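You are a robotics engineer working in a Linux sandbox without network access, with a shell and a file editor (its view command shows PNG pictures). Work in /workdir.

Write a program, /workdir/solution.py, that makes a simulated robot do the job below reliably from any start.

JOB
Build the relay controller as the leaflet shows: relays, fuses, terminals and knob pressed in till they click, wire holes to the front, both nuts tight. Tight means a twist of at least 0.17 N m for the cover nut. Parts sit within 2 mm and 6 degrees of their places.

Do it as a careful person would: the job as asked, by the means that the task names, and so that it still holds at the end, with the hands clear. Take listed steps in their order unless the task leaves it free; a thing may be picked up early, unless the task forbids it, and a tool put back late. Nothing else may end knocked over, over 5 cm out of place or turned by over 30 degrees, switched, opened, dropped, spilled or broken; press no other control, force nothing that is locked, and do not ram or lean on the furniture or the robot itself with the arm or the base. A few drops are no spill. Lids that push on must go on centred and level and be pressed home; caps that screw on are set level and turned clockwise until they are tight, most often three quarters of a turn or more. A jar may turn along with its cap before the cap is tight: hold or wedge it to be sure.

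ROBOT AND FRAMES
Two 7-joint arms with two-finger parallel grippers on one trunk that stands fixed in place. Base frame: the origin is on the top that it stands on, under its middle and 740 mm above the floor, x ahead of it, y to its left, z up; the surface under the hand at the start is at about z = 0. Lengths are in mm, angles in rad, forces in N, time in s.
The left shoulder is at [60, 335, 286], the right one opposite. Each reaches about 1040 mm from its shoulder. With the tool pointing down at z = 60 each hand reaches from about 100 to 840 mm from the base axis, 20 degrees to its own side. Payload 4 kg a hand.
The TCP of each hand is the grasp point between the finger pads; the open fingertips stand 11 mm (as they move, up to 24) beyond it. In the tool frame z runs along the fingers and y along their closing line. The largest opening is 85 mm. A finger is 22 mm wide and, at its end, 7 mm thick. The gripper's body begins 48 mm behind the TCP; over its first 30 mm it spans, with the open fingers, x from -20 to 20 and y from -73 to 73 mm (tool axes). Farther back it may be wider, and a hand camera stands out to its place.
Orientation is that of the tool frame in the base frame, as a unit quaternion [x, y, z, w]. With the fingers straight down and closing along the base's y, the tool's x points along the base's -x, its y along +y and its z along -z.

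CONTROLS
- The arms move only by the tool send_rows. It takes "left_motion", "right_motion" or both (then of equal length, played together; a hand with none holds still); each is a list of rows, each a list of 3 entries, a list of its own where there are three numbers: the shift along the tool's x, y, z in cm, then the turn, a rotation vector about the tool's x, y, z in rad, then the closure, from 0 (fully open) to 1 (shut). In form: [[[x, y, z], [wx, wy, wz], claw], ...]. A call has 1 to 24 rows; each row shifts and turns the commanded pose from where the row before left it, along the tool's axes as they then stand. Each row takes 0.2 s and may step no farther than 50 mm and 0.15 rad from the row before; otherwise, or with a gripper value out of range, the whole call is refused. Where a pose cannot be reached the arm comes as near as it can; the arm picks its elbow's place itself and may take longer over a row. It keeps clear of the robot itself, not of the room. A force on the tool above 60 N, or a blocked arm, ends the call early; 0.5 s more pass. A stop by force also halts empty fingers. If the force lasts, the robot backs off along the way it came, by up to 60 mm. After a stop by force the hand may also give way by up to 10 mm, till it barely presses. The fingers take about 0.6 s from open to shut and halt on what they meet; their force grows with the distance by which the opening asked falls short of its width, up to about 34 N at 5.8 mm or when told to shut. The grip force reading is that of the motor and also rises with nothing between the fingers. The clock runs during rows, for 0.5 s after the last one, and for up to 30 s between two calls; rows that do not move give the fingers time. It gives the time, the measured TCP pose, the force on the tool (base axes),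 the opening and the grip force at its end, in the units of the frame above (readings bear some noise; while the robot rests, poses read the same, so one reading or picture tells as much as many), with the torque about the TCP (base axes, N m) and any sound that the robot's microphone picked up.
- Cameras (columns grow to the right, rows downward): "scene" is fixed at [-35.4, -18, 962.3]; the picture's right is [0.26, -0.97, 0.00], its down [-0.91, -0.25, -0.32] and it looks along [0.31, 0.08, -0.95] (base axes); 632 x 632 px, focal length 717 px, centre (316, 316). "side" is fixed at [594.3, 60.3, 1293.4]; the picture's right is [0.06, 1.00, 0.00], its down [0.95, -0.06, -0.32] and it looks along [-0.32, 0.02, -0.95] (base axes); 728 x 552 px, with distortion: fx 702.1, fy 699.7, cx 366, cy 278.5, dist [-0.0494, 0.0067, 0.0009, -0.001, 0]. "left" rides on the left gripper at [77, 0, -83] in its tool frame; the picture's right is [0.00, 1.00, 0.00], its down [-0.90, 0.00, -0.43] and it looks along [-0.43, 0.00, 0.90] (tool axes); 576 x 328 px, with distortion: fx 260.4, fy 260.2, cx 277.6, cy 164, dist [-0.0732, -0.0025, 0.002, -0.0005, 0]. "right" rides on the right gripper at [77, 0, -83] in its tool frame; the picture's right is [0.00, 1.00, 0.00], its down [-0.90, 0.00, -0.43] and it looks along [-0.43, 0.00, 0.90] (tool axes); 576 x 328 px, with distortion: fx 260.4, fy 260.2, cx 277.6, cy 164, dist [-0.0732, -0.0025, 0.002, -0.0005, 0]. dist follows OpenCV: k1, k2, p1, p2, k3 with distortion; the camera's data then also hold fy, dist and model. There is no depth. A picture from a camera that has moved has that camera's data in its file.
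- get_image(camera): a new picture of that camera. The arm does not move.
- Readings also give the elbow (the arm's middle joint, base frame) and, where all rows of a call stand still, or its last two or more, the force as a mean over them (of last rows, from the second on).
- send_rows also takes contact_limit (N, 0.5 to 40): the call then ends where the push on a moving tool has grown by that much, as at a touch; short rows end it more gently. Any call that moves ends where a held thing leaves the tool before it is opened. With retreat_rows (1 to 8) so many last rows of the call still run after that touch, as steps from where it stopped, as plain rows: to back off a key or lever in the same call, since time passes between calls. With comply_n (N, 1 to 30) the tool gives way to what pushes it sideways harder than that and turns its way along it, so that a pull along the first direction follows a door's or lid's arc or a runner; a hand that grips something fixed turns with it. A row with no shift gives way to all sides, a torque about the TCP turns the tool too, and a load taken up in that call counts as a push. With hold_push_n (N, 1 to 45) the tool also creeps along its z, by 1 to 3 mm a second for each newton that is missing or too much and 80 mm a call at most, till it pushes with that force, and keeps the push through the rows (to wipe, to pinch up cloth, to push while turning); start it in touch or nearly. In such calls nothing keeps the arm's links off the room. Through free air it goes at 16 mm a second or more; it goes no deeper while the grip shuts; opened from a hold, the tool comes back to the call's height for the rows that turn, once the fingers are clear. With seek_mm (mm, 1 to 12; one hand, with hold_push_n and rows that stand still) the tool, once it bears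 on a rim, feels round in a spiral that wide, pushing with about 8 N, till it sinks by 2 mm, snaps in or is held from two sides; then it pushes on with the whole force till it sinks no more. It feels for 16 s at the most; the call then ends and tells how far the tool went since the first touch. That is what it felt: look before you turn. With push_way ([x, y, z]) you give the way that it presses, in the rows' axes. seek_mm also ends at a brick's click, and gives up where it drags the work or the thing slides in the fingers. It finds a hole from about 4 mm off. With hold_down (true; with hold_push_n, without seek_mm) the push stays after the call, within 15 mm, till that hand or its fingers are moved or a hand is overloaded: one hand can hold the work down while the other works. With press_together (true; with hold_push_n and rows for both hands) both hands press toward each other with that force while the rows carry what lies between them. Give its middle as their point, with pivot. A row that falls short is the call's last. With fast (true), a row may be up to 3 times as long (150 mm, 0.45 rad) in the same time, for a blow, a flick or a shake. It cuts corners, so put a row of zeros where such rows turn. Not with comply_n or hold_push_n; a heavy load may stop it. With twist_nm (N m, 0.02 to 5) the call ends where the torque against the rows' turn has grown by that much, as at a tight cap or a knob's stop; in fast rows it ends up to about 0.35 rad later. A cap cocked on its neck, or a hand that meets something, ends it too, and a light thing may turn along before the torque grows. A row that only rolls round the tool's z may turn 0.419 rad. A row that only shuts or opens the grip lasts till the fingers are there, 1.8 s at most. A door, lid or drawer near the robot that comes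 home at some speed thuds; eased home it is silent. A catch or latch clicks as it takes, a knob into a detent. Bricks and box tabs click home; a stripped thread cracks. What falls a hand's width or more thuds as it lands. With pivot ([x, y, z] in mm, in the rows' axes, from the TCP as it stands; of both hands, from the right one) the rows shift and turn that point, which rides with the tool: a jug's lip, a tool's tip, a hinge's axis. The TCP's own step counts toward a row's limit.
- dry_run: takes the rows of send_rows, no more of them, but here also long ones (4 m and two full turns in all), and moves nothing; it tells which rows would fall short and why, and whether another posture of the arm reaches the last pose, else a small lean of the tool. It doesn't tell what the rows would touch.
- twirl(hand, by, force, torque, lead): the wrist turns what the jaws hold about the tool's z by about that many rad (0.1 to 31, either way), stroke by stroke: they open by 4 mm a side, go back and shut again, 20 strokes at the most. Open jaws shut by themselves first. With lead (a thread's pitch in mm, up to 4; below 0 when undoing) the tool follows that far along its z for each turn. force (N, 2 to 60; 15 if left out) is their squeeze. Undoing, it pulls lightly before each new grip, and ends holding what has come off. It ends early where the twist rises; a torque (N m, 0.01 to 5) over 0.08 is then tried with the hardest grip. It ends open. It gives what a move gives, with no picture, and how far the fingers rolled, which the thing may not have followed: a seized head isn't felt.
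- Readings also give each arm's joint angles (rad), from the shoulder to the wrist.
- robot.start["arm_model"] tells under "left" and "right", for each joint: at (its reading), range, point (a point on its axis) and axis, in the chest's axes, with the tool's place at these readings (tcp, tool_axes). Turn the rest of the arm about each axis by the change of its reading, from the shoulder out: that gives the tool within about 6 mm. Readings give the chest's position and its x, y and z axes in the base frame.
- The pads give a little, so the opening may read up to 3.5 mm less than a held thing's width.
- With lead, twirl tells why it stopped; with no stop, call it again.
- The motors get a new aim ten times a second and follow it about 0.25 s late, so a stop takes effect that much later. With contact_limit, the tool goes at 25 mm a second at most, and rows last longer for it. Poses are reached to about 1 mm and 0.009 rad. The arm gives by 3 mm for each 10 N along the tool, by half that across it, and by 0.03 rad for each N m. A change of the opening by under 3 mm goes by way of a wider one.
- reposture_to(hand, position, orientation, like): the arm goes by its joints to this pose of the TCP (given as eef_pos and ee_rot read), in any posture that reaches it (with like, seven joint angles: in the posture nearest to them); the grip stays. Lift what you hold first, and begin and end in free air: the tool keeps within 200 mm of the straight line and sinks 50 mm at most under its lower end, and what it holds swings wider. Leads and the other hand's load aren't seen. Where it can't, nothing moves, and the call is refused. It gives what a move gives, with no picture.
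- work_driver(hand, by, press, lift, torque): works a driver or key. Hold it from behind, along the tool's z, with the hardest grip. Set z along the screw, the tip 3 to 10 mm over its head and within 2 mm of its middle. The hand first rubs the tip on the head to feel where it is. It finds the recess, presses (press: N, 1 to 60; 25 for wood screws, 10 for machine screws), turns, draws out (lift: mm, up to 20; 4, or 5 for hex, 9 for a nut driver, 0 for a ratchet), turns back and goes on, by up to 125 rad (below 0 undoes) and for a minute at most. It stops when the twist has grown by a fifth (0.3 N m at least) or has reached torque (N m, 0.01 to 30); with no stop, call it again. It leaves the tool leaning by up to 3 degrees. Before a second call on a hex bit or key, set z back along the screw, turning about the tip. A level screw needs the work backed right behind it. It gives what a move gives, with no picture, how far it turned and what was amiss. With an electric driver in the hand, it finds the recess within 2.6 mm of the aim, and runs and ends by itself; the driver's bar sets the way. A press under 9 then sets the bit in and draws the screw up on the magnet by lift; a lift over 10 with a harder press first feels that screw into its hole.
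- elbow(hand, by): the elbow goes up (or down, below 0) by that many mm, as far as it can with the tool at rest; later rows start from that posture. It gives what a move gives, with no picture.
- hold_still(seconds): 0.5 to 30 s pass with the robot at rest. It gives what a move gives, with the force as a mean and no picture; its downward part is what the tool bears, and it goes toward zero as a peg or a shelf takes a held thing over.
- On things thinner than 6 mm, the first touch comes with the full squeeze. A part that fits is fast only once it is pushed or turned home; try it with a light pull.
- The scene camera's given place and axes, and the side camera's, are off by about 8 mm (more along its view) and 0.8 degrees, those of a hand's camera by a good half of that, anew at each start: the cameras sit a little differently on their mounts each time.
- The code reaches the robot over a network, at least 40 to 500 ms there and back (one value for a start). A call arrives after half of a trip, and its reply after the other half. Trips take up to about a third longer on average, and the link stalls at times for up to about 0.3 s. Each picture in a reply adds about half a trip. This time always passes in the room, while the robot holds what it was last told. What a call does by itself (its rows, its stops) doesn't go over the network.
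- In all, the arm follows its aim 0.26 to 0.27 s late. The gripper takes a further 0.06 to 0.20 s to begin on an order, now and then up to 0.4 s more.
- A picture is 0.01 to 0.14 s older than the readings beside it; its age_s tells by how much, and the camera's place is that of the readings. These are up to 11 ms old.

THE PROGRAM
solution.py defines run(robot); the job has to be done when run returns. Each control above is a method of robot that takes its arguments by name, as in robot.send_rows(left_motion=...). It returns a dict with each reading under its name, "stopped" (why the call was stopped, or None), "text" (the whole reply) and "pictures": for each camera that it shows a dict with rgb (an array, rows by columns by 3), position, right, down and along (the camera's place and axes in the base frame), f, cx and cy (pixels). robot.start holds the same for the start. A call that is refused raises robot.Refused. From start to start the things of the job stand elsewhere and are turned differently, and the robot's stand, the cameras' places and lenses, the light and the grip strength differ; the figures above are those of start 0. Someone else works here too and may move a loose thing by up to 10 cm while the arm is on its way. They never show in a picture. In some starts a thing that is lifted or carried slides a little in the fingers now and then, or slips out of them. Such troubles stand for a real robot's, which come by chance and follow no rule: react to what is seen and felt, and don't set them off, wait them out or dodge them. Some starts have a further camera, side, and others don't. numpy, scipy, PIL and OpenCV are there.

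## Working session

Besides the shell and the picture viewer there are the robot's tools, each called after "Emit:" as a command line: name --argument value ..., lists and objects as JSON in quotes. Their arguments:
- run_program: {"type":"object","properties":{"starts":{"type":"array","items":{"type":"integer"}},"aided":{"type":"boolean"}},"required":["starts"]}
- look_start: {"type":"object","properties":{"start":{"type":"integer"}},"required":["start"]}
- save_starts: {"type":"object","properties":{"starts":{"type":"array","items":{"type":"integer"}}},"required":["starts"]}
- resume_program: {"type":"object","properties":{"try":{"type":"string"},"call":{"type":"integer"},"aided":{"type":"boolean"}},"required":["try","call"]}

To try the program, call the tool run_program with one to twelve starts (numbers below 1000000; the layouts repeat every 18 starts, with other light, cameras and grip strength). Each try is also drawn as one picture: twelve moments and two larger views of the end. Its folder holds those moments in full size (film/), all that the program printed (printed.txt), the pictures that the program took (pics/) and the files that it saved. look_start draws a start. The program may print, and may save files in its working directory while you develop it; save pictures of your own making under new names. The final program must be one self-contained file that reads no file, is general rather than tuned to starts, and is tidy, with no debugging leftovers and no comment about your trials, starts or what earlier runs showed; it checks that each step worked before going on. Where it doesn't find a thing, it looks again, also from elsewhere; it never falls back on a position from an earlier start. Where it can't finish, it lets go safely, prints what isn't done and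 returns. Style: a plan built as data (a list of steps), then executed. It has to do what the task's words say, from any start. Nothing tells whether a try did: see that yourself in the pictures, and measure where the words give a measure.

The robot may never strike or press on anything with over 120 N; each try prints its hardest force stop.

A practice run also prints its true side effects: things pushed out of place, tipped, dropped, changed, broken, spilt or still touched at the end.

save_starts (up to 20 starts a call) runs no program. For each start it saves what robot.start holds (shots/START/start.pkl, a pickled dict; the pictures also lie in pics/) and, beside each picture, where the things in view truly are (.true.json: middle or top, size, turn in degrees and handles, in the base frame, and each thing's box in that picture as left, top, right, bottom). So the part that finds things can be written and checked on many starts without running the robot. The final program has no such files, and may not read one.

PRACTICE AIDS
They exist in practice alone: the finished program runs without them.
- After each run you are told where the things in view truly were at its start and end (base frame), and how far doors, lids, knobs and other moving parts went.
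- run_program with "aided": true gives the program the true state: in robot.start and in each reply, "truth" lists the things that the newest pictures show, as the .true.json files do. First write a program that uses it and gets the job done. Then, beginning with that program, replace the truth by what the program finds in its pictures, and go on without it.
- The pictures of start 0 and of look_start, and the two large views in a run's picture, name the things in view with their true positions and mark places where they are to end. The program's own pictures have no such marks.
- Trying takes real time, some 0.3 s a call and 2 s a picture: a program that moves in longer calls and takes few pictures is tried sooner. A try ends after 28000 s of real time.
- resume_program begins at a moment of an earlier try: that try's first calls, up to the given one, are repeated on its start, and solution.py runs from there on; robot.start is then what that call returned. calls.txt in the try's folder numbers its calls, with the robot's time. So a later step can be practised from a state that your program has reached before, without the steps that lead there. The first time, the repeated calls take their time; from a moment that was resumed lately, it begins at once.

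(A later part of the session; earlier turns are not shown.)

```bash
cd /workdir; cat src/c_vision.py
```

```text
# ---------------------------------------------------------------- pictures

MOUNT = frame((77, 0, -83), np.array([(0, 1, 0), (-0.9029, 0, -0.4298), (-0.4298, 0, 0.9029)]).T)
GAMMA = 2.2
LYING = np.array([0, 0, 0.5, 30, 30, 0.01])  # how far a pose may be off: three turns, three shifts
STANDING = np.array([0, 0, 0.5, 30, 30, 30])
FREE = np.array([0.5, 0.5, 0.5, 30, 30, 30])


def ramp(values, low, high):
    return np.clip((values - low) / (high - low), 0, 1)


def filled(shape, outlines):
    mask = np.zeros(shape, np.uint8)
    for outline in outlines:
        cv2.fillConvexPoly(mask, cv2.convexHull(np.round(outline).astype(np.int32)), 1)
    return mask


class View:
    """A picture from a hand camera. The lens object holds that camera's calibration."""

    def __init__(self, picture, lens, opening):
        self.lens, self.opening = lens, opening
        self.rgb = picture["rgb"].astype(np.float32)
        self.light = cv2.GaussianBlur((self.rgb / 255) ** GAMMA, (0, 0), 0.6)
        u, _, v = np.linalg.svd(np.array([picture[axis] for axis in ("right", "down", "along")], float).T)
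        self.tool = frame(picture["position"], u @ v) @ inv(MOUNT)
        self.focal = np.array([picture["f"], picture.get("fy", picture["f"])], float)
        self.centre = np.array([picture["cx"], picture["cy"]], float)
        self.warp = np.array(picture.get("dist", np.zeros(5)), float)
        self.size = np.array(self.rgb.shape[1::-1])
        fingers = [apply(shifted(self.tool, lens.offset), solid) for solid in gripper_solids(opening)[:10]]
        self.inside = np.pad(np.ones(self.size[::-1] - 6, bool), 3)
        self.clear = self.inside & ~self.covered(fingers, lens.doubt)
        self.cache = {}

    @property
    def pose(self):
        return shifted(self.tool, self.lens.offset) @ self.lens.mount

    @property
    def eye(self):
        return self.pose[:3, 3]

    def distort(self, xy):
        k1, k2, p1, p2, k3 = self.warp
        x, y = xy[..., 0], xy[..., 1]
        r = np.minimum(x * x + y * y, 3)
        gain = 1 + r * (k1 + r * (k2 + r * k3))
        return np.stack([x * gain + 2 * p1 * x * y + p2 * (r + 2 * x * x),
                         y * gain + 2 * p2 * x * y + p1 * (r + 2 * y * y)], -1)

    def project(self, points):
        pose = self.pose
        q = (points - pose[:3, 3]) @ pose[:3, :3]
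        return self.distort(q[..., :2] / np.maximum(q[..., 2:], 5)) * self.focal + self.centre

    def ray(self, pixels):
        xy = seen = (np.asarray(pixels, float) - self.centre) / self.focal
        for _ in range(8):
            xy = xy + seen - self.distort(xy)
        return unit(np.concatenate([xy, np.ones_like(xy[..., :1])], -1) @ self.pose[:3, :3].T)

    def at_height(self, pixels, z):
        ray = self.ray(pixels)
        return self.eye + ray * (z - self.eye[2]) / np.minimum(ray[..., 2:], -0.05)

    def pick(self, image, pixels):
        index = np.minimum(np.maximum(pixels + 0.5, 0), self.size - 1).astype(int)
        return image[index[..., 1], index[..., 0]]

    def shows(self, points):
        return self.pick(self.clear, self.project(points))

    def covered(self, solids, margin):
        mask = filled(self.size[::-1], [self.project(solid) for solid in solids])
        return cv2.dilate(mask, np.ones((2 * margin + 1,) * 2, np.uint8)) > 0

    def without(self, solids, margin=2):
        """The same picture with these solids masked out."""
        view = copy.copy(self)
        view.clear = self.clear & ~self.covered(solids, margin)
        return view

    def with_fingers(self):
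        """The same picture with nothing masked out, to see what lies between the fingers."""
        view = copy.copy(self)
        view.clear = self.inside
        return view

    def colour(self, name):
        """How much each pixel looks like that colour, from 0 to 1."""
        if "hsv" not in self.cache:
            balanced = cv2.GaussianBlur(self.rgb, (0, 0), 0.6) * self.lens.balance / 255
            self.cache["hsv"] = cv2.split(cv2.cvtColor(balanced, cv2.COLOR_RGB2HSV))
        if name not in self.cache:
            self.cache[name] = COLOURS[name](*self.cache["hsv"]).astype(np.float32)
        return self.cache[name]

    def evidence(self, colour, low, high):
        """For 16 outward directions, how well each pixel of a cut-out suits an inner edge, then an outline."""
        cut = np.ix_(*(np.clip(np.arange(low[i], high[i]), 0, self.size[i] - 1) for i in (1, 0)))
        dv, du = np.gradient(cv2.GaussianBlur(self.rgb[cut], (0, 0), 0.9), axis=(0, 1))
        uu, uv, vv = (du * du).sum(2), (du * dv).sum(2), (dv * dv).sum(2)
        peak = cv2.dilate(np.sqrt(uu + vv), np.ones((5, 5))) + 4
        slopes = [np.sqrt(np.maximum(c * c * uu + 2 * c * s * uv + s * s * vv, 0)) for c, s in COMPASS[:8]]
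        edges = np.stack([np.maximum(slopes[i] - 0.6 * slopes[i - 4], 0) / peak for i in range(8)] * 2)
        if colour is None:
            return np.concatenate([edges, edges])
        dv, du = np.gradient(cv2.GaussianBlur(self.colour(colour)[cut], (0, 0), 1.2))
        steps = np.stack([np.clip(-4 * (c * du + s * dv), -0.5, 1) for c, s in COMPASS])
        return np.concatenate([edges, 0.6 * (edges + steps)])

    def edges_of(self, shape, T):
        """Visible edge points: in the room, in the picture, their normals there, and outline flags."""
        points, directions, outward = shape.seen_from(apply(inv(T), self.eye))
        points = apply(T, points)
        pixels, ahead, beside = self.project(points + np.array([0 * outward, directions, outward]) @ T[:3, :3].T / 10)
        normals = unit(ahead - pixels)[:, ::-1] * (1, -1)
        normals[((beside - pixels) * normals).sum(1) < 0] *= -1
        keep = self.pick(self.clear, pixels)
        return points[keep], pixels[keep], normals[keep], outward.any(1)[keep]

    def misfit(self, shape, T, reach):
        """Edge points, their distance (px) from the picture's edges, its change per mm, and weights."""
        points, pixels, normals, _ = self.edges_of(shape, T)
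        if not len(points):
            return points, np.zeros(0), np.zeros((0, 3)), np.zeros(0)
        steps = np.arange(-reach - 1, reach + 1.01, 0.5)
        across = pixels[:, None] + normals[:, None] * steps[:, None]
        along = 0.7 * normals[:, None, ::-1] * (1, -1)
        profile = sum(cv2.remap(self.light, (across + s * along).astype(np.float32), None, cv2.INTER_CUBIC)
                      for s in (1, -1)) / 2
        slope = norm(profile[:, 2:] - profile[:, :-2], axis=2)
        shown = 255 * np.maximum(profile, 0) ** (1 / GAMMA)
        contrast = norm(shown[:, 3:-1] - shown[:, 1:-3], axis=2)
        peaks = (slope[:, 1:-1] >= slope[:, 2:]) & (slope[:, 1:-1] > slope[:, :-2])
        merit = peaks * np.minimum(contrast, 15 + contrast / 3) * np.exp(-(steps[2:-2] / reach) ** 2)
        i, k = np.arange(len(points)), merit.argmax(1)
        a, b, c = slope[i, k], slope[i, k + 1], slope[i, k + 2]
        weights = ramp(contrast[i, k], 3, 18) * peaks[i, k]
        found = steps[k + 2] + np.clip(0.25 * (a - c) / np.minimum(a - 2 * b + c, -1e-9), -0.5, 0.5)
        change = ((self.project(points + 0.01 * np.eye(3)[:, None]) - pixels) * normals).sum(2).T
        return points, -found, change / 0.01, weights


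class Lens:
    """What has been learned of one hand camera: its true mount and its colour balance."""

    def __init__(self):
        self.mount = MOUNT
        self.offset = np.zeros(3)  # of the tool's reading from where the camera's data put the tool
        self.balance = np.ones(3, np.float32)
        self.doubt = 14  # pixels kept clear around the fingers

    def balance_on(self, views):
        """The dark mat serves as a grey card."""
        pixels = np.vstack([view.rgb[view.clear] for view in views])
        high, low = pixels.max(1), pixels.min(1)
        grey = pixels[(high > 35) & (high < 125) & (high - low < 0.22 * high)]
        for _ in range(4):
            middle = np.median(grey, 0)
            shares = grey / middle
            grey = grey[(np.ptp(shares, axis=1) < 0.1) & (abs(shares[:, 1] - 1) < 0.4)]
        self.balance = (middle.mean() / middle * (78 / middle.mean()) ** 0.5).astype(np.float32)
        for view in views:
            view.cache.clear()


def hue_near(hue, middle, width):
    return ramp(abs((hue - middle + 180) % 360 - 180), width + 6, width - 2)


COMPASS = np.array([(np.cos(a), np.sin(a)) for a in np.arange(16) * np.pi / 8], np.float32)
COLOURS = {
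    "orange": lambda h, s, v: hue_near(h, 31, 11) * ramp(s, 0.3, 0.48) * ramp(v, 0.1, 0.18),
    "stripe": lambda h, s, v: hue_near(h, 20, 12) * ramp(s, 0.2, 0.4) * ramp(v, 0.25, 0.4),
    "red": lambda h, s, v: hue_near(h, 0, 11) * ramp(s, 0.3, 0.48) * ramp(v, 0.1, 0.18),
    "green": lambda h, s, v: hue_near(h, 130, 32) * ramp(s, 0.14, 0.3) * ramp(v, 0.08, 0.16),
    "blue": lambda h, s, v: hue_near(h, 232, 17) * ramp(s, 0.2, 0.4) * ramp(v, 0.1, 0.18),
    "pink": lambda h, s, v: hue_near(h, 0, 22) * ramp(s, 0.06, 0.12) * ramp(s, 0.42, 0.34) * ramp(v, 0.4, 0.5),
    "pale": lambda h, s, v: ramp(v, 0.33, 0.5) * np.maximum(ramp(s, 0.16, 0.08), hue_near(h, 60, 35) * ramp(s, 0.32, 0.24)),
    "grey": lambda h, s, v: ramp(v, 0.48, 0.4) * ramp(s, 0.22, 0.14),
    "black": lambda h, s, v: ramp(v, 0.28, 0.18) * ramp(s * v, 0.08, 0.05),
}
COLOUR_OF = {"spacer": "pale", "nut": None, "knob": "black", "relay": "orange", "blue fuse": "blue",
             "red fuse": "red", "green terminal": "green", "supply terminal": "black", "board": None,
             "cover": "pale", "plate": None}


def blobs(mask, least):
    """The pixel lists of a mask's connected patches."""
    count, labels, stats, _ = cv2.connectedComponentsWithStats(mask.astype(np.uint8))
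    return [np.argwhere(labels[y:y + h, x:x + w] == i)[:, ::-1] + (x, y)
            for i, (x, y, w, h, area) in enumerate(stats) if i and area >= least]


def moved_by(T, twist):
    return frame(T[:3, 3] + twist[3:], turn(twist[:3]) @ T[:3, :3])


def robust(misses, weights, reach):
    return weights / (1 + (misses / max(0.35, reach / 4)) ** 2)


def fit(views, shape, T, slack, reaches=(4, 3, 2, 2, 2), axes=np.eye(3)):
    """The pose near T at which the shape's edges lie on those of the pictures."""
    basis = np.kron(np.eye(2), axes) * slack
    state = np.zeros(6)
    for reach in reaches:
        H, g = 0.5 * np.eye(6), 0.5 * state
        for view in views:
            points, misses, change, weights = view.misfit(shape, T, reach)
            J = np.hstack([np.cross(points - T[:3, 3], change), change]) @ basis
            weights = robust(misses, weights, reach)
            H, g = H + J.T @ (J * weights[:, None]), g + J.T @ (weights * misses)
        step = -np.linalg.solve(H, g)
        state, T = state + step, moved_by(T, basis @ step)
    return T


def support(views, shape, T):
    """The share of the shape's visible edges that the pictures bear out."""
    misfits = [view.misfit(shape, T, 2) for view in views]
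    borne = np.concatenate([np.sqrt(weights) * ramp(abs(misses), 1.1, 0.5) for _, misses, _, weights in misfits])
    return float(borne.sum() / max(len(borne), 20))


def match(views, shape, colour, poses, radius, axes=np.eye(3)[:2]):
    """Slides each pose along two axes to where it suits the pictures best; gives (score, pose), best first."""
    middle = np.mean([apply(T, shape.edges[:, :3].mean(0)) for T in poses], 0)
    step = min(norm(middle - view.eye) / view.focal[0] for view in views)
    reach = np.arange(-np.ceil(radius / step), np.ceil(radius / step) + 1) * step
    shifts = np.stack(np.meshgrid(reach, reach), -1).reshape(-1, 2) @ axes
    totals, counts = np.zeros((len(poses), len(shifts))), np.full(len(poses), 10.0)
    for view in views:
        edges = [view.edges_of(shape, T) for T in poses]
        everywhere = np.vstack([pixels for _, pixels, _, _ in edges])
        if not len(everywhere):
            continue
        moves = np.round(np.clip(view.project(middle + shifts) - view.project(middle), -99, 99)).astype(int)
        low = (everywhere.min(0) + moves.min(0)).astype(int) - 4
        maps = view.evidence(colour, low, (everywhere.max(0) + moves.max(0)).astype(int) + 5)
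        strides = np.array([1, maps.shape[2]])
        for i, (_, pixels, normals, outline) in enumerate(edges):
            way = np.round(np.arctan2(normals[:, 1], normals[:, 0]) * 8 / np.pi).astype(int) % 16 + 16 * outline
            index = way * maps[0].size + (np.round(pixels).astype(int) - low) @ strides
            totals[i] += maps.ravel()[index[:, None] + moves @ strides].sum(0)
            counts[i] += len(pixels)
    found = [(total.max() / count, shifted(T, shifts[total.argmax()])) for total, count, T in zip(totals, counts, poses)]
    return sorted(found, key=lambda entry: -entry[0])


def calibrate(lens, views, shape, seen, height):
    """Fits a camera's mount and the pose of a level thing at a known height to what several views suggest."""
    marks = np.vstack(shape.hulls())
    sightings = [apply(inv(view.pose) @ T, marks) for view, T in zip(views, seen)]
    T = shifted(seen[0], (height - seen[0][2, 3]) * Z)
    for reach in (0, 0, 0, 5, 4, 3, 3, 2, 2, 2):
        H, g = np.diag([1e3] * 3 + [0.01] * 3 + [1e12, 1e12, 1, 0.001, 0.001, 1e9]), np.zeros(12)
        for view, sighting in zip(views, sightings):
            if reach:
                points, misses, change, weights = view.misfit(shape, T, reach)
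                weights = robust(misses, weights, reach)
            else:
                points, change = np.repeat(apply(T, marks), 3, 0), np.tile(np.eye(3), (len(marks), 1))
                misses = (apply(T, marks) - apply(view.pose, sighting)).ravel()
                weights = np.ones(len(misses))
            R = view.pose[:3, :3]
            J = np.hstack([-np.cross(points - view.eye, change) @ R, -change @ R,
                           np.cross(points - T[:3, 3], change), change])
            H, g = H + J.T @ (J * weights[:, None]), g + J.T @ (weights * misses)
        step = -np.linalg.solve(H, g)
        lens.mount, T = lens.mount @ frame(step[3:6], turn(step[:3])), moved_by(T, step[6:])
    return T
```

```bash
cd /workdir; cat src/d_scene.py
```

```text
# ---------------------------------------------------------------- what lies where

MAT_TOP, PAD_TOP, PLATE_TOP = 8.0, 14.0, 15.8
MAP_CORNER, MAP_SIZE = np.array([-100, -620]), np.array([850, 1280])  # 1 mm cells
SMALL = [kind for kind in SIZES if kind not in ("board", "cover")]
LEAST_SCORE = 0.45
ROBOT = [corners((-100, -50, 0), (50, 50, 75)), corners((-100, -28, 0), (62, 28, 130)), corners((-60, -20, 0), (5, 20, 900)),
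         corners((0, 275, 0), (120, 385, 700)), corners((0, -385, 0), (120, -275, 700))]


class Thing:
    """A loose part as last seen."""

    def __init__(self, kind, pose, score=1.0):
        self.kind, self.pose, self.score = kind, pose, score
        self.shape = SHAPES[kind]

    @property
    def middle(self):
        return apply(self.pose, (0, 0, SIZES[self.kind][2] / 2))

    def solids(self):
        return solids_of(self.shape, self.pose)


def solids_of(shape, T):
    return [apply(T, hull) for hull in shape.hulls()]


def cells(points):
    """Row and column of the height map under each point."""
    index = np.clip(np.round(np.asarray(points)[..., :2] - MAP_CORNER), 0, MAP_SIZE - 1).astype(int)
    return index[..., 0], index[..., 1]


def raised(heights, points):
    """A copy of a height map that reaches up to these points, which lie about a cell apart."""
    tops = np.zeros_like(heights)
    np.maximum.at(tops, cells(points), points[:, 2])
    return np.maximum(heights, cv2.morphologyEx(tops, cv2.MORPH_CLOSE, np.ones((3, 3))))


def with_slabs(heights, slabs):
    """A copy of a height map with flat-topped solids standing in it."""
    for slab in slabs:
        heights = np.maximum(heights, filled(heights.shape, [np.stack(cells(slab)[::-1], 1)]) * np.float32(slab[:, 2].max()))
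    return heights


def widened(heights, margin):
    return cv2.dilate(heights, cv2.getStructuringElement(cv2.MORPH_ELLIPSE if margin < 5 else cv2.MORPH_RECT, (2 * margin + 1,) * 2))


def clearance(heights, T, points):
    """How high the lowest of the points of a thing at T is above a height map."""
    points = apply(T, points)
    return (points[:, 2] - heights[cells(points)]).min()


def resting_poses(kind, spot, toppled):
    """The ways in which a small part may stand on the floor at that spot, or else lie there."""
    dx, dy, dz = SIZES[kind]
    on_front, on_back, upset, on_left, on_right = (turn(rad(v)) for v in (-90 * Y, 90 * Y, 180 * Y, -90 * X, 90 * X))
    sweep = 1 if kind in ROUND else 360 if kind in WIRE_HOLES else 180
    if not toppled:
        rests = [(np.eye(3), dz, sweep)]
    elif kind in ("spacer", "nut"):
        rests = [(on_back, dx, 180)]
    else:
        rests = [(upset, dz, sweep), (on_back, dx, 360)] + [(on_left, dy, 360)] * (kind != "knob")
        rests += [(on_front, dx, 360), (on_right, dy, 360)] * (kind in WIRE_HOLES)
    return [level(spot + height / 2 * Z, yaw) @ frame(R=R) @ frame((0, 0, -dz / 2))
            for R, height, sweep in rests for yaw in rad(np.arange(0, sweep, 15))]


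def score_of(views, shape, colour, T):
    return 0.6 * match(views, shape, colour, [T], 0.1)[0][0] + 0.4 * support(views, shape, T)


def best_pose(views, kind, poses, radius, slack=LYING, keep=4):
    """The best of some guesses once slid and fitted to the pictures, as a Thing; None if none is good."""
    shape, colour, things = SHAPES[kind], COLOUR_OF[kind], []
    for _, T in match(views, shape, colour, poses, radius)[:keep] if poses else ():
        T = match(views, shape, colour, [T], 4)[0][1]
        T = fit(views, shape, T, slack, (3, 2, 2) if kind in SMALL else (5, 4, 3, 3, 2, 2))
        things.append(Thing(kind, T, score_of(views, shape, colour, T) - 0.08 * (T[2, 2] < -0.5)))
    return best_of(things)


def best_of(things):
    return max((thing for thing in things if thing and thing.score > LEAST_SCORE), key=lambda t: t.score, default=None)


def patches(view, mask, z, least, most, length=np.inf):
    """The patches of a mask, laid on the plane at height z, whose area (mm2) and length are in range."""
    found = []
    for pixels in blobs(mask & view.clear, 5):
        points = view.at_height(pixels, z)
        a, b = view.at_height(pixels.mean(0) + np.eye(2), z) - view.at_height(pixels.mean(0), z)
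        if least < len(pixels) * norm(np.cross(a, b)) < most and np.ptp(points, axis=0).max() < length:
            found.append((pixels.mean(0), points))
    return found


def closed(mask, size):
    return cv2.morphologyEx(mask.astype(np.uint8), cv2.MORPH_CLOSE, np.ones((size, size), np.uint8)) > 0


def main_axis(points):
    return np.linalg.svd(points - points.mean(0), full_matrices=False)[2][0]


def see_plate(view, guesses=()):
    """The plate, found by its orange stripe or near a guess."""
    poses = list(guesses)
    for _, points in patches(view, view.colour("stripe") > 0.4, PLATE_TOP, 50, 500, 75):
        axis = main_axis(points)
        if np.ptp(points @ axis) > 35 and np.ptp(points @ np.cross(axis, Z)) < 14:
            for yaw in np.arctan2(axis[1], axis[0]) + rad(np.array([-93, -90, -87, 87, 90, 93])):
                poses.append(level(points.mean(0), yaw) @ frame((56, 0, 0)))
    return best_pose([view], "plate", poses, 12, STANDING, 2)


def see_cover(view):
    """The cover, found by its dark label in a pale field."""
    value = cv2.GaussianBlur(view.rgb[..., 1], (0, 0), 1)
    dark = value < 0.72 * cv2.dilate(value, np.ones((25, 25)))
    poses = []
    for _, points in patches(view, closed(dark, 3) & (view.colour("blue") < 0.5), 66, 900, 2600, 85):
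        axis = main_axis(points)
        if np.ptp(points @ axis) > 50 and np.ptp(points @ np.cross(axis, Z)) < 42:
            for yaw in np.arctan2(axis[1], axis[0]) + rad(np.array([-94, -90, -86, 86, 90, 94])):
                poses.append(level(points.mean(0), yaw) @ frame((0, -16, -58)))
    return best_pose([view], "cover", poses, 13, STANDING, 2)


def see_board(view):
    """The board, found by its two green sockets; it may lie tilted."""
    sockets = [points.mean(0) for _, points in patches(view, closed(view.colour("green") > 0.4, 5), 24, 150, 1100, 50)]
    tilts = [turn(rad(size) * np.array([np.cos(a), np.sin(a), 0]))
             for size, n in ((0, 1), (7, 6), (14, 12)) for a in np.arange(n) * 2 * np.pi / n]
    return best_of(best_pose([view], "board", [
        level((a + b) / 2, np.arctan2(*(a - b)[1::-1]) + spin) @ frame(R=R) @ frame((35, 0, -6))
        for R in tilts for spin in rad(np.array([-92, -88, 88, 92]))], 11, FREE, 6)
        for i, a in enumerate(sockets) for b in sockets[:i] if 42 < norm(a - b) < 59)


class Scene:
    """The table as far as it is known: the ground, the loose parts and the controller so far."""

    def __init__(self):
        self.clear_ground()
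        self.things = []
        self.plate = None
        self.fitted = ()

    def clear_ground(self):
        self.ground = with_slabs(np.zeros(MAP_SIZE, np.float32), ROBOT)

    @property
    def build(self):
        return assembly(self.fitted)

    def heights(self, things=None):
        placed = [(thing.shape, thing.pose) for thing in (self.things if things is None else things)]
        if self.plate is not None:
            placed += [(SHAPES[kind], self.plate @ frame(place)) for kind, place in (("plate", (0, 0, 0)),) + self.fitted]
        return raised(self.ground, np.vstack([np.zeros((0, 3))] + [apply(T, shape_skin(shape, 0.9)) for shape, T in placed]))

    def large_things(self):
        return [thing for thing in self.things if thing.kind not in SMALL]

    def large_solids(self):
        return solids_of(self.build, self.plate) + [solid for thing in self.large_things() for solid in thing.solids()]

    def map_ground(self, views):
        """Enters the mat, the foam and the standing leaflet into the height map."""
        grid = np.stack(np.meshgrid(np.arange(70, 700, 1.0), np.arange(-560, 620, 1.0), indexing="ij"), -1)

        def regions(colour, z, close, trim):
            votes, seen = np.zeros((2, *grid.shape[:2]))
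            for view in views:
                pixels = view.project(np.dstack([grid, np.full(grid.shape[:2], z)]))
                free = view.pick(view.without(self.large_solids(), 3).clear, pixels)
                weight = free / (1e4 + ((grid - view.eye[:2]) ** 2).sum(2)) ** 2
                votes += weight * cv2.remap(view.colour(colour), pixels.astype(np.float32), None, cv2.INTER_LINEAR)
                seen += weight
            mask = closed(votes > 0.5 * seen, close).astype(np.uint8)
            mask = cv2.morphologyEx(mask, cv2.MORPH_OPEN, np.ones((trim, trim), np.uint8))
            return sorted((grid[p[:, 1], p[:, 0]].astype(np.float32) for p in blobs(mask, 120)), key=len)[::-1]

        def slab(points, top):
            return np.c_[cv2.boxPoints(cv2.minAreaRect(points)), np.full(4, top)]

        slabs = [slab(points, MAT_TOP) for points in regions("grey", MAT_TOP, 3, 9)[:1]]
        slabs += [slab(points, PLATE_TOP if i else PAD_TOP) for i, points in enumerate(regions("pink", PAD_TOP, 3, 3))]
        self.ground = with_slabs(self.ground, slabs)
        for points in regions("pale", 0, 9, 19)[:1]:
            if len(points) > 5000:
                self.add_leaflet(cv2.convexHull(points)[:, 0])

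    def add_leaflet(self, outline):
        """The leaflet rises steeply from its foot, the long side of its outline that faces the robot."""
        sides = np.roll(outline, -1, 0) - outline
        along = unit(sides[np.argmax(-sides[:, 1] - abs(sides[:, 0]))])
        back = np.array([-along[1], along[0]])
        foot = (outline @ back).min()
        ends = outline[outline @ back < foot + 15] @ along
        x, y = np.indices(MAP_SIZE, np.float32) + MAP_CORNER[:, None, None]
        behind, beside = x * back[0] + y * back[1] - foot, x * along[0] + y * along[1]
        within = (beside > ends.min() - 12) & (beside < ends.max() + 12)
        self.ground = np.maximum(self.ground, within * np.clip(1.6 * behind + 4, 0, 260)).astype(np.float32)

    def sight(self, views, kinds, near=None, radius=np.inf, sure=0.62):
        """The small parts of these kinds that the pictures agree on, best first.
        Where a standing part scores as sure, no lying one is tried."""
        floor = self.heights(self.large_things())
        views = [view.without(self.large_solids()[1:], 1) for view in views]
        suspects, found = [], []
        for kind in kinds:
            spots = [landing(view, pixel, floor, kind) for view in views for pixel in clues(view, kind)]
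            spots = [spot for spot in spots if spot is not None and (near is None or norm((spot - near)[:2]) < radius)]
            while spots:
                spot = np.mean([other for other in spots if norm(other - spots[0]) < 12], 0)
                spots = [other for other in spots[1:] if norm(other - spot) > 9]
                witnesses = [view for view in views if view.shows(spot + corners((-9, -9, 0), (9, 9, 15))).mean() > 0.7]
                if witnesses:
                    suspects.append((kind, spot, sorted(witnesses, key=lambda view: norm(view.eye - spot))[:3]))
        for toppled in (False, True):
            for kind, spot, witnesses in suspects:
                if not any(thing.score > sure and norm((thing.middle - spot)[:2]) < 12 for thing in found):
                    levels = np.unique(np.round(floor[cells(spot + 7 * np.array([0 * X, X, -X, Y, -Y]))]))
                    poses = [T for z in levels[levels < spot[2] + 9][-2:] for T in resting_poses(kind, np.r_[spot[:2], z], toppled)]
                    found += filter(None, [best_pose(witnesses, kind, poses, 8, keep=4 if toppled else 3)])
        kept = []
        for thing in sorted(found, key=lambda thing: -thing.score):
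            if not any(overlap(thing, other) for other in kept):
                kept.append(thing)
        return kept

    def sight_large(self, views, kind, guesses=()):
        """The board or the cover as these pictures show it; None if they do not."""
        slack = FREE if kind == "board" else STANDING
        thing = best_pose(views, kind, list(guesses), 12, slack, 1)
        if not thing or thing.score < 0.55:
            first = best_of(map(see_board if kind == "board" else see_cover, views))
            seeing = first and [view for view in views if view.shows(first.solids()[0]).mean() > 0.4]
            thing = best_of([thing, best_pose(seeing, kind, [first.pose], 4, slack) or first if seeing else first])
        return thing


def clues(view, kind):
    """Pixels at which a small part of this kind may be."""
    dx, dy, dz = SIZES[kind]
    if kind == "nut":
        value = view.rgb.max(2).astype(np.uint8)
        stands_out = abs(value.astype(int) - cv2.medianBlur(value, 61)) > 20
        masks = [stands_out & (view.colour("pale") > 0.3), view.colour("pale") > 0.5]
    else:
        masks = [view.colour(colour) > 0.5 for colour in (("red", "black") if kind == "knob" else (COLOUR_OF[kind],))]
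    return [pixel for mask in masks
            for pixel, _ in patches(view, closed(mask, 3), 20, 0.3 * dx * dy, 2.8 * dy * dz, 1.7 * norm(SIZES[kind]))]


def landing(view, pixel, floor, kind):
    """The spot of floor under a part that is seen at this pixel."""
    heights = np.arange(75.0, -1, -1)
    line = view.at_height(np.tile(pixel, (len(heights), 1)), heights[:, None] + 0.55 * SIZES[kind][2])
    under = floor[cells(line)]
    i = np.argmax(under >= heights)
    if i > 0 and under[i] < 17 and 70 < line[i, 0] < 700 and abs(line[i, 1]) < 600:
        return np.r_[line[i, :2], under[i]]
    return None


def overlap(a, b):
    return norm((a.middle - b.middle)[:2]) < (min(SIZES[a.kind]) + min(SIZES[b.kind])) / 2
```

```bash
cd /workdir; cat src/e_hand.py src/f_grips.py src/g_plan.py
```

```text
# ---------------------------------------------------------------- arms

SHOULDER = np.array([60.0, 330.0, 286.0])
UPPER_ARM, FOREARM, WRIST_TO_TCP = 420.8, 314.3, 309.5
JOINT_LOW = np.array([-3.05, -2.19, -3.05, 0.25, -3.05, -2.04, -3.05])
JOINT_HIGH = np.array([3.05, 2.19, 3.05, 2.53, 3.05, 2.04, 3.05])
MIRROR = np.diag([1.0, -1.0, 1.0, 1.0])
STILL = [0.0, 0.0, 0.0]
OPEN = 85.0
CRUISE = 100.0  # nothing loose stands higher than this


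def posture(side, T, swivel=0.25):
    """Joint angles that reach T with the elbow up and a little outward; None if out of reach."""
    if side == "right":
        T = MIRROR @ T @ MIRROR
    reach = T[:3, 3] - WRIST_TO_TCP * T[:3, 2] - SHOULDER
    d = norm(reach)
    if not 120 < d < UPPER_ARM + FOREARM - 1:
        return None
    along = (UPPER_ARM ** 2 - FOREARM ** 2 + d * d) / (2 * d)
    u = reach / d
    out = turn(-swivel * u) @ unit(Z - u[2] * u)
    upper = (along * u + np.sqrt(UPPER_ARM ** 2 - along ** 2) * out) / UPPER_ARM
    fore = (reach - UPPER_ARM * upper) / FOREARM
    hinge = unit(np.cross(upper, fore))
    A = np.column_stack([np.cross(hinge, upper), hinge, upper])
    B = np.column_stack([np.cross(hinge, fore), hinge, fore]).T @ T[:3, :3]
    s = 1 if A[2, 0] < 0 else -1
    return np.array([-np.arctan2(s * A[1, 2], s * A[0, 2]), s * np.arccos(A[2, 2]),
                     np.arctan2(s * A[2, 1], -s * A[2, 0]), np.arccos(upper @ fore),
                     np.arctan2(B[1, 2], B[0, 2]), np.arccos(np.clip(B[2, 2], -1, 1)),
                     np.arctan2(-B[2, 1], B[2, 0])])


def joint_room(angles):
    """How far (rad) the arm is from a joint limit or a stretched wrist; below 0 if it cannot get there."""
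    if angles is None:
        return -1.0
    room = np.minimum(angles - JOINT_LOW, JOINT_HIGH - angles)[3:]
    return min(room[0], room[1] - 1.0, room[2], room[3] - 0.15, angles[5] - 0.3)


class Hand:
    """One arm with its gripper and camera. Its load is a Thing whose pose is in the tool frame."""

    def __init__(self, robot, side, scene):
        self.robot, self.side, self.scene = robot, side, scene
        self.outward = 1 if side == "left" else -1
        self.lens, self.offsets, self.strains = Lens(), [], {}
        self.reading = robot.start
        self.aim = self.pose
        self.claw = 0.0
        self.load, self.held_width = None, 0.0
        self.other = None
        self.parked = False

    def read(self, name):
        return np.array(self.reading[f"{self.side}_{name}"], float)

    @property
    def pose(self):
        return frame(self.read("eef_pos"), Rotation.from_quat(self.read("ee_rot")).as_matrix())

    @property
    def width(self):
        return float(self.read("grip_width"))

    def look(self):
        view = View(self.robot.get_image(camera=self.side)["pictures"][self.side], self.lens, self.width)
        self.offsets.append(self.pose[:3, 3] - view.tool[:3, 3])
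        self.lens.offset = np.median(self.offsets, 0)
        keep(self, view)  # DBG
        return view

    def send(self, rows, **options):
        self.reading = self.robot.send_rows(**{f"{self.side}_motion": rows}, **options)
        sent(self, rows, options)  # DBG

    def follow(self, poses, **options):
        """Sends the tool through these poses; False if it was stopped or fell short."""
        rows = []
        for T in poses:
            step = inv(self.aim) @ T
            rows.append([(step[:3, 3] / 10).tolist(), turn_vector(step).tolist(), self.claw])
            self.aim = T
        for i in range(0, len(rows), 24):
            self.send(rows[i:i + 24], **options)
            if self.reading["stopped"] or "out of reach" in self.reading["text"]:
                self.aim = self.pose
                return False
        return True

    def move(self, T, pace=30.0, **options):
        return self.follow(between(self.aim, T, pace), **options)

    def shift(self, by, pace=30.0, **options):
        return self.move(shifted(self.aim, by), pace, **options)

    def settle(self, T, within=0.35, **options):
        """Corrects the aim until the tool is measured to be at T."""
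        for _ in range(5):
            miss, spin = T[:3, 3] - self.pose[:3, 3], turn_vector(T[:3, :3] @ self.pose[:3, :3].T)
            if norm(miss * (1, 1, 0.5)) < within and norm(spin) < 0.012 * within:
                break
            if not self.move(frame(self.aim[:3, 3] + 0.75 * miss, turn(0.75 * spin) @ self.aim[:3, :3]), **options):
                break

    def open_to(self, width):
        self.claw = float(np.clip(1 - width / OPEN, 0, 1))
        self.send([[STILL, STILL, self.claw]])

    def strain(self, T):
        """What it costs this arm to work at T; infinite where it cannot."""
        key = np.round(T * (20, 20, 20, 0.1)).astype(int).tobytes()
        if key not in self.strains:
            room = min(joint_room(posture(self.side, shifted(T, up * Z))) for up in (0, 70))
            across = max(0.0, -self.outward * T[1, 3])
            self.strains[key] = np.inf if room < 0.04 else 3 * max(0.0, 0.35 - room) + across / 250
        return self.strains[key]

    def body(self):
        """Surface points of the gripper and its load, in the tool frame."""
        load = [apply(self.load.pose, shape_skin(self.load.shape, 5))] if self.load else []
        return np.vstack([*gripper_skin(round(self.width)), *gripper_skin(round(OPEN * (1 - self.claw)))[:1], *load])

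    def route(self, T):
        """Poses that lead up, across and down to T within the arm's range; None if none are found."""
        heights, body, start = widened(self.scene.heights(), 8), self.body(), self.aim
        spin = yaw_of(T[:3, :3] @ start[:3, :3].T)
        far = norm((T - start)[:2, 3]) > 90
        best, best_cost = None, np.inf
        for detour in (None, (330, 100 * self.outward), (380, 0), (420, 250 * self.outward)):
            for extra in (0, -np.sign(spin) * 2 * np.pi):
                line = [start] + between(start, T, 40, extra)
                if detour:
                    middle = line[len(line) // 2]
                    middle = frame((*detour, middle[2, 3]), middle[:3, :3])
                    line = [start] + between(start, middle, 40) + between(middle, T, 40)
                height = max(P[2, 3] + max(18 - clearance(heights, P, body), far * (CRUISE - apply(P, body)[:, 2].min()))
                             for P in line)
                line = [shifted(P, max(0, height - P[2, 3]) * Z) for P in line]
                angles = [posture(self.side, P) for P in line]
                least = min(map(joint_room, angles[1:]))
                if least < min(0.0, joint_room(angles[0])) or any(q is None for q in angles):
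                    continue
                if abs(np.diff([self.read("joint angles")] + angles, axis=0))[:, 6].max() > 2.5:
                    continue
                cost = len(line) + height / 20 + 100 * max(0, 0.1 - least)
                if cost < best_cost:
                    best, best_cost = between(start, line[0], 25) + line[1:] + between(line[-1], T, 25), cost
            if best and best_cost < 40:
                break
        return best

    def travel(self, T):
        """Takes the tool to T over all that stands in the way, with the other arm out of it."""
        self.parked = False
        self.aim = self.pose
        route = self.route(T)
        arrived = route and self.follow(route)
        self.check_load()
        if arrived:
            return
        if route and self.reading["stopped"]:
            raise Trouble(f"the {self.side} arm was stopped on its way")
        self.move(frame((*self.aim[:2, 3], max(self.aim[2, 3], 320)), self.aim[:3, :3]))
        above = frame((*T[:2, 3], max(T[2, 3], 320)), T[:3, :3])
        like = posture(self.side, above, 0.0)
        try:
            self.reading = self.robot.reposture_to(
                hand=self.side, position=above[:3, 3].tolist(), orientation=Rotation.from_matrix(T[:3, :3]).as_quat().tolist(),
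                **({} if like is None else {"like": like.tolist()}))
            sent(self, [], "reposture")  # DBG
        except self.robot.Refused:
            raise Trouble(f"the {self.side} arm finds no way") from None
        self.aim = self.pose
        if not self.move(T):
            raise Trouble(f"the {self.side} arm does not get there")

    def check_load(self):
        """Notices when the load has left the fingers."""
        if self.load and self.width < self.held_width - 3:
            kind, self.load = self.load.kind, None
            raise Trouble(f"the {kind} has slipped out of the fingers")

    def push(self, force, rows=5, **options):
        """Presses straight down with a force."""
        way = (-Z @ self.aim[:3, :3]).tolist()
        self.send([[STILL, STILL, self.claw]] * rows, hold_push_n=force, push_way=way, **options)
        self.aim = self.pose

    def park(self):
        if not self.parked:
            self.travel(frame((330, 600 * self.outward, 300), downward(np.pi / 2 * self.outward)))
            self.parked = True


# ---------------------------------------------------------------- how to hold a part

Grip = namedtuple("Grip", "pose width cost")  # pose: of the tool, in the part's frame
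Stance = namedtuple("Stance", "cost pose opening lift")  # pose: of the part; lift: how far above it the hand must stop

# The blocks by which a part may be held: middle, size and the closing directions (degrees).
HOLDS = {kind: [((0, 0, size[2] / 2), size, range(0, 360, 15 if kind in ROUND else 90))] for kind, size in SIZES.items()}
HOLDS["cover"] = [((0, 0, 43), (45, 60, 30), (90, 270))]
HOLDS["board"] = [((x, y, SOCKET_TOP / 2), (SIZES[kind][0] + 4.7, SIZES[kind][1] + 4.7, SOCKET_TOP), range(0, 360, 90))
                  for kind, places in SOCKETS.items() for x, y in places]


@lru_cache(None)
def grips_of(kind):
    """All the grips on a part, the surest first."""
    leans = (0, 10, 20, 32, 45, 58) + (75, 90, 110, 135, 180) * (kind in SMALL and kind not in ROUND)
    grips = []
    for middle, (dx, dy, dz), yaws in HOLDS[kind]:
        for along_y in (True, False):
            width, breadth = (dy, dx) if along_y else (dx, dy)
            face = np.array([(x, 0, z) for x in ([0] if kind in ROUND else np.arange(0.5 - breadth / 2, breadth / 2))
                             for z in np.arange(0.25 - dz / 2, dz / 2, 0.5)])
            for lean in rad(np.unique(leans + tuple(-lean for lean in leans))):
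                R = downward(0, lean)
                x, _, z = (face @ R).T
                for aside in (0, -4, 4, -7, 7, -10, 10, -13, 13, -16, 16) if abs(lean) > 0.5 else (0,):
                    for depth in np.arange(-8, max(z) + 1, 1.0 if dz < 20 else 2.0):
                        touch = ((abs(x - aside) <= 11) & (z <= depth)).sum() / 2
                        touch = touch if kind in ROUND else np.sqrt(touch)
                        cost = 0.25 * max(0, (20 if kind == "cover" else 13) - touch) + 0.02 * (abs(aside) + max(depth, 0))
                        cost += 1.5 * min(abs(lean), 1) + 0.025 * norm(middle[:2])
                        tool = frame(R=R) @ frame((aside, 0, depth - fingertip(width)))
                        grips += [Grip(level(middle, rad(yaw)) @ tool, width, cost) for yaw in yaws
                                  if touch >= 6 and (yaw % 180 == 0) == along_y]
    return sorted(grips, key=lambda grip: grip.cost)


def likenesses(kind, T):
    """The poses that look the same as T."""
    spins = np.arange(0, 360, 15 if kind in ROUND else 360 if kind in (*WIRE_HOLES, "board", "cover") else 180)
    poses = [T @ level((0, 0, 0), spin) for spin in rad(spins)]
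    flip = frame((0, 0, SIZES[kind][2]), turn(np.pi * X))
    return poses + [pose @ flip for pose in poses if kind in ("spacer", "nut")]


class Site:
    """A place where a part is taken or left, in any of some poses. Gaps are those between pad and part,
    the better first. With leeway the part may be let go that far above its place."""

    def __init__(self, scene, kind, poses, gaps, without=None, leeway=0.0):
        self.poses, self.gaps, self.leeway = np.array(poses), gaps, leeway
        around = scene.heights([thing for thing in scene.things if thing is not without])
        with_part = raised(around, apply(poses[0], shape_skin(SHAPES[kind], 0.9)))
        self.tight, self.fair, self.wide = widened(with_part, 1), widened(around, 3), widened(with_part, 7)
        self.known = {}

    def room(self, T, opening):
        """Clearance below the gripper, with the least margin to the sides and with a fair one."""
        key = np.round(T * (50, 50, 50, 4)).astype(int).tobytes(), opening
            fingers, body = gripper_skin(round(opening))
            rest = clearance(self.wide, T, body) - 5
            self.known[key] = [min(clearance(heights, T, fingers), rest) for heights in (self.tight, self.fair)]

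    def stance(self, hand, grip, like, limit=np.inf):
        """The best way for this hand to be here with this grip, if any costs less than the limit."""
        tools = self.poses @ grip.pose
        tips = np.array([(x, y * (grip.width / 2 + 8), fingertip(grip.width), 1) for x in (-11, 11) for y in (-1, 1)])
        tips = (tools @ tips.T).transpose(0, 2, 1)
        free = (tips[..., 2] + self.leeway > self.tight[cells(tips)]).all(1) & (tools[:, 2, 2] < -0.45)
        turned = np.arccos(np.clip(((self.poses[:, :3, :3] * like[:3, :3]).sum((1, 2)) - 1) / 2, -1, 1))
        costs = 0.6 * np.arccos(np.clip(-tools[:, 2, 2], -1, 1)) + 0.15 * turned
        best = None
        for cost, i in sorted((costs[i] + hand.strain(tools[i]), i) for i in np.flatnonzero(free & (costs < limit))):
            for k, side in enumerate(self.gaps):
                if cost + 0.3 * k < limit:
                    least, fair = self.room(tools[i], grip.width + 2 * side)
                    lift = max(0.0, 1.5 - least) if self.leeway else 0.0
                    total = cost + 0.3 * k + 0.3 * np.clip(3.5 - fair - lift, 0, 4) + 0.2 * lift
                    if least + self.leeway > 0.8 and total < limit:
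                        best, limit = Stance(total, self.poses[i], grip.width + 2 * side, lift), total
        return best


def choose_grip(hands, thing, source, target):
    """The hand and grip that best carry a part from source to target, and the stance at the source."""
    best, limit = None, np.inf
    for grip in grips_of(thing.kind):
        if best and grip.cost > min(limit, best[1].cost + 0.8):
            break
        for hand in hands:
            taking = source.stance(hand, grip, thing.pose, limit - grip.cost)
            leaving = taking and target.stance(hand, grip, thing.pose, limit - grip.cost - taking.cost)
            if leaving:
                best, limit = (hand, grip, taking), grip.cost + taking.cost + leaving.cost - 0.02
    return best


# ---------------------------------------------------------------- the plan

# place: where the part's origin ends in the plate's frame; entry: the height at which it first meets its guide.
Step = namedtuple("Step", "action kind place entry")

BOARD_TOP = 13.6
PLUGGED = BOARD_TOP + 2.0

PLAN = [
    *(Step("slip on", "spacer", (x, y, 0.0), PIN_TOP) for x, y in PINS),
    Step("lower over studs", "board", (0, 0, BOARD_TOP), STUD_TOP + 1.6),
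    *(Step("click in", kind, (x, y, PLUGGED), BOARD_TOP + SOCKET_TOP + 4) for kind, places in SOCKETS.items() for x, y in places),
    Step("lower over studs", "cover", (0, 0, 0.0), STUD_TOP - 10),
    *(Step("screw on", "nut", (x, y, 58.0), STUD_TOP) for x, y in STUDS),
    Step("click in", "knob", (*SHAFT, 60.0), BOARD_TOP + SHAFT_TOP),
]
```

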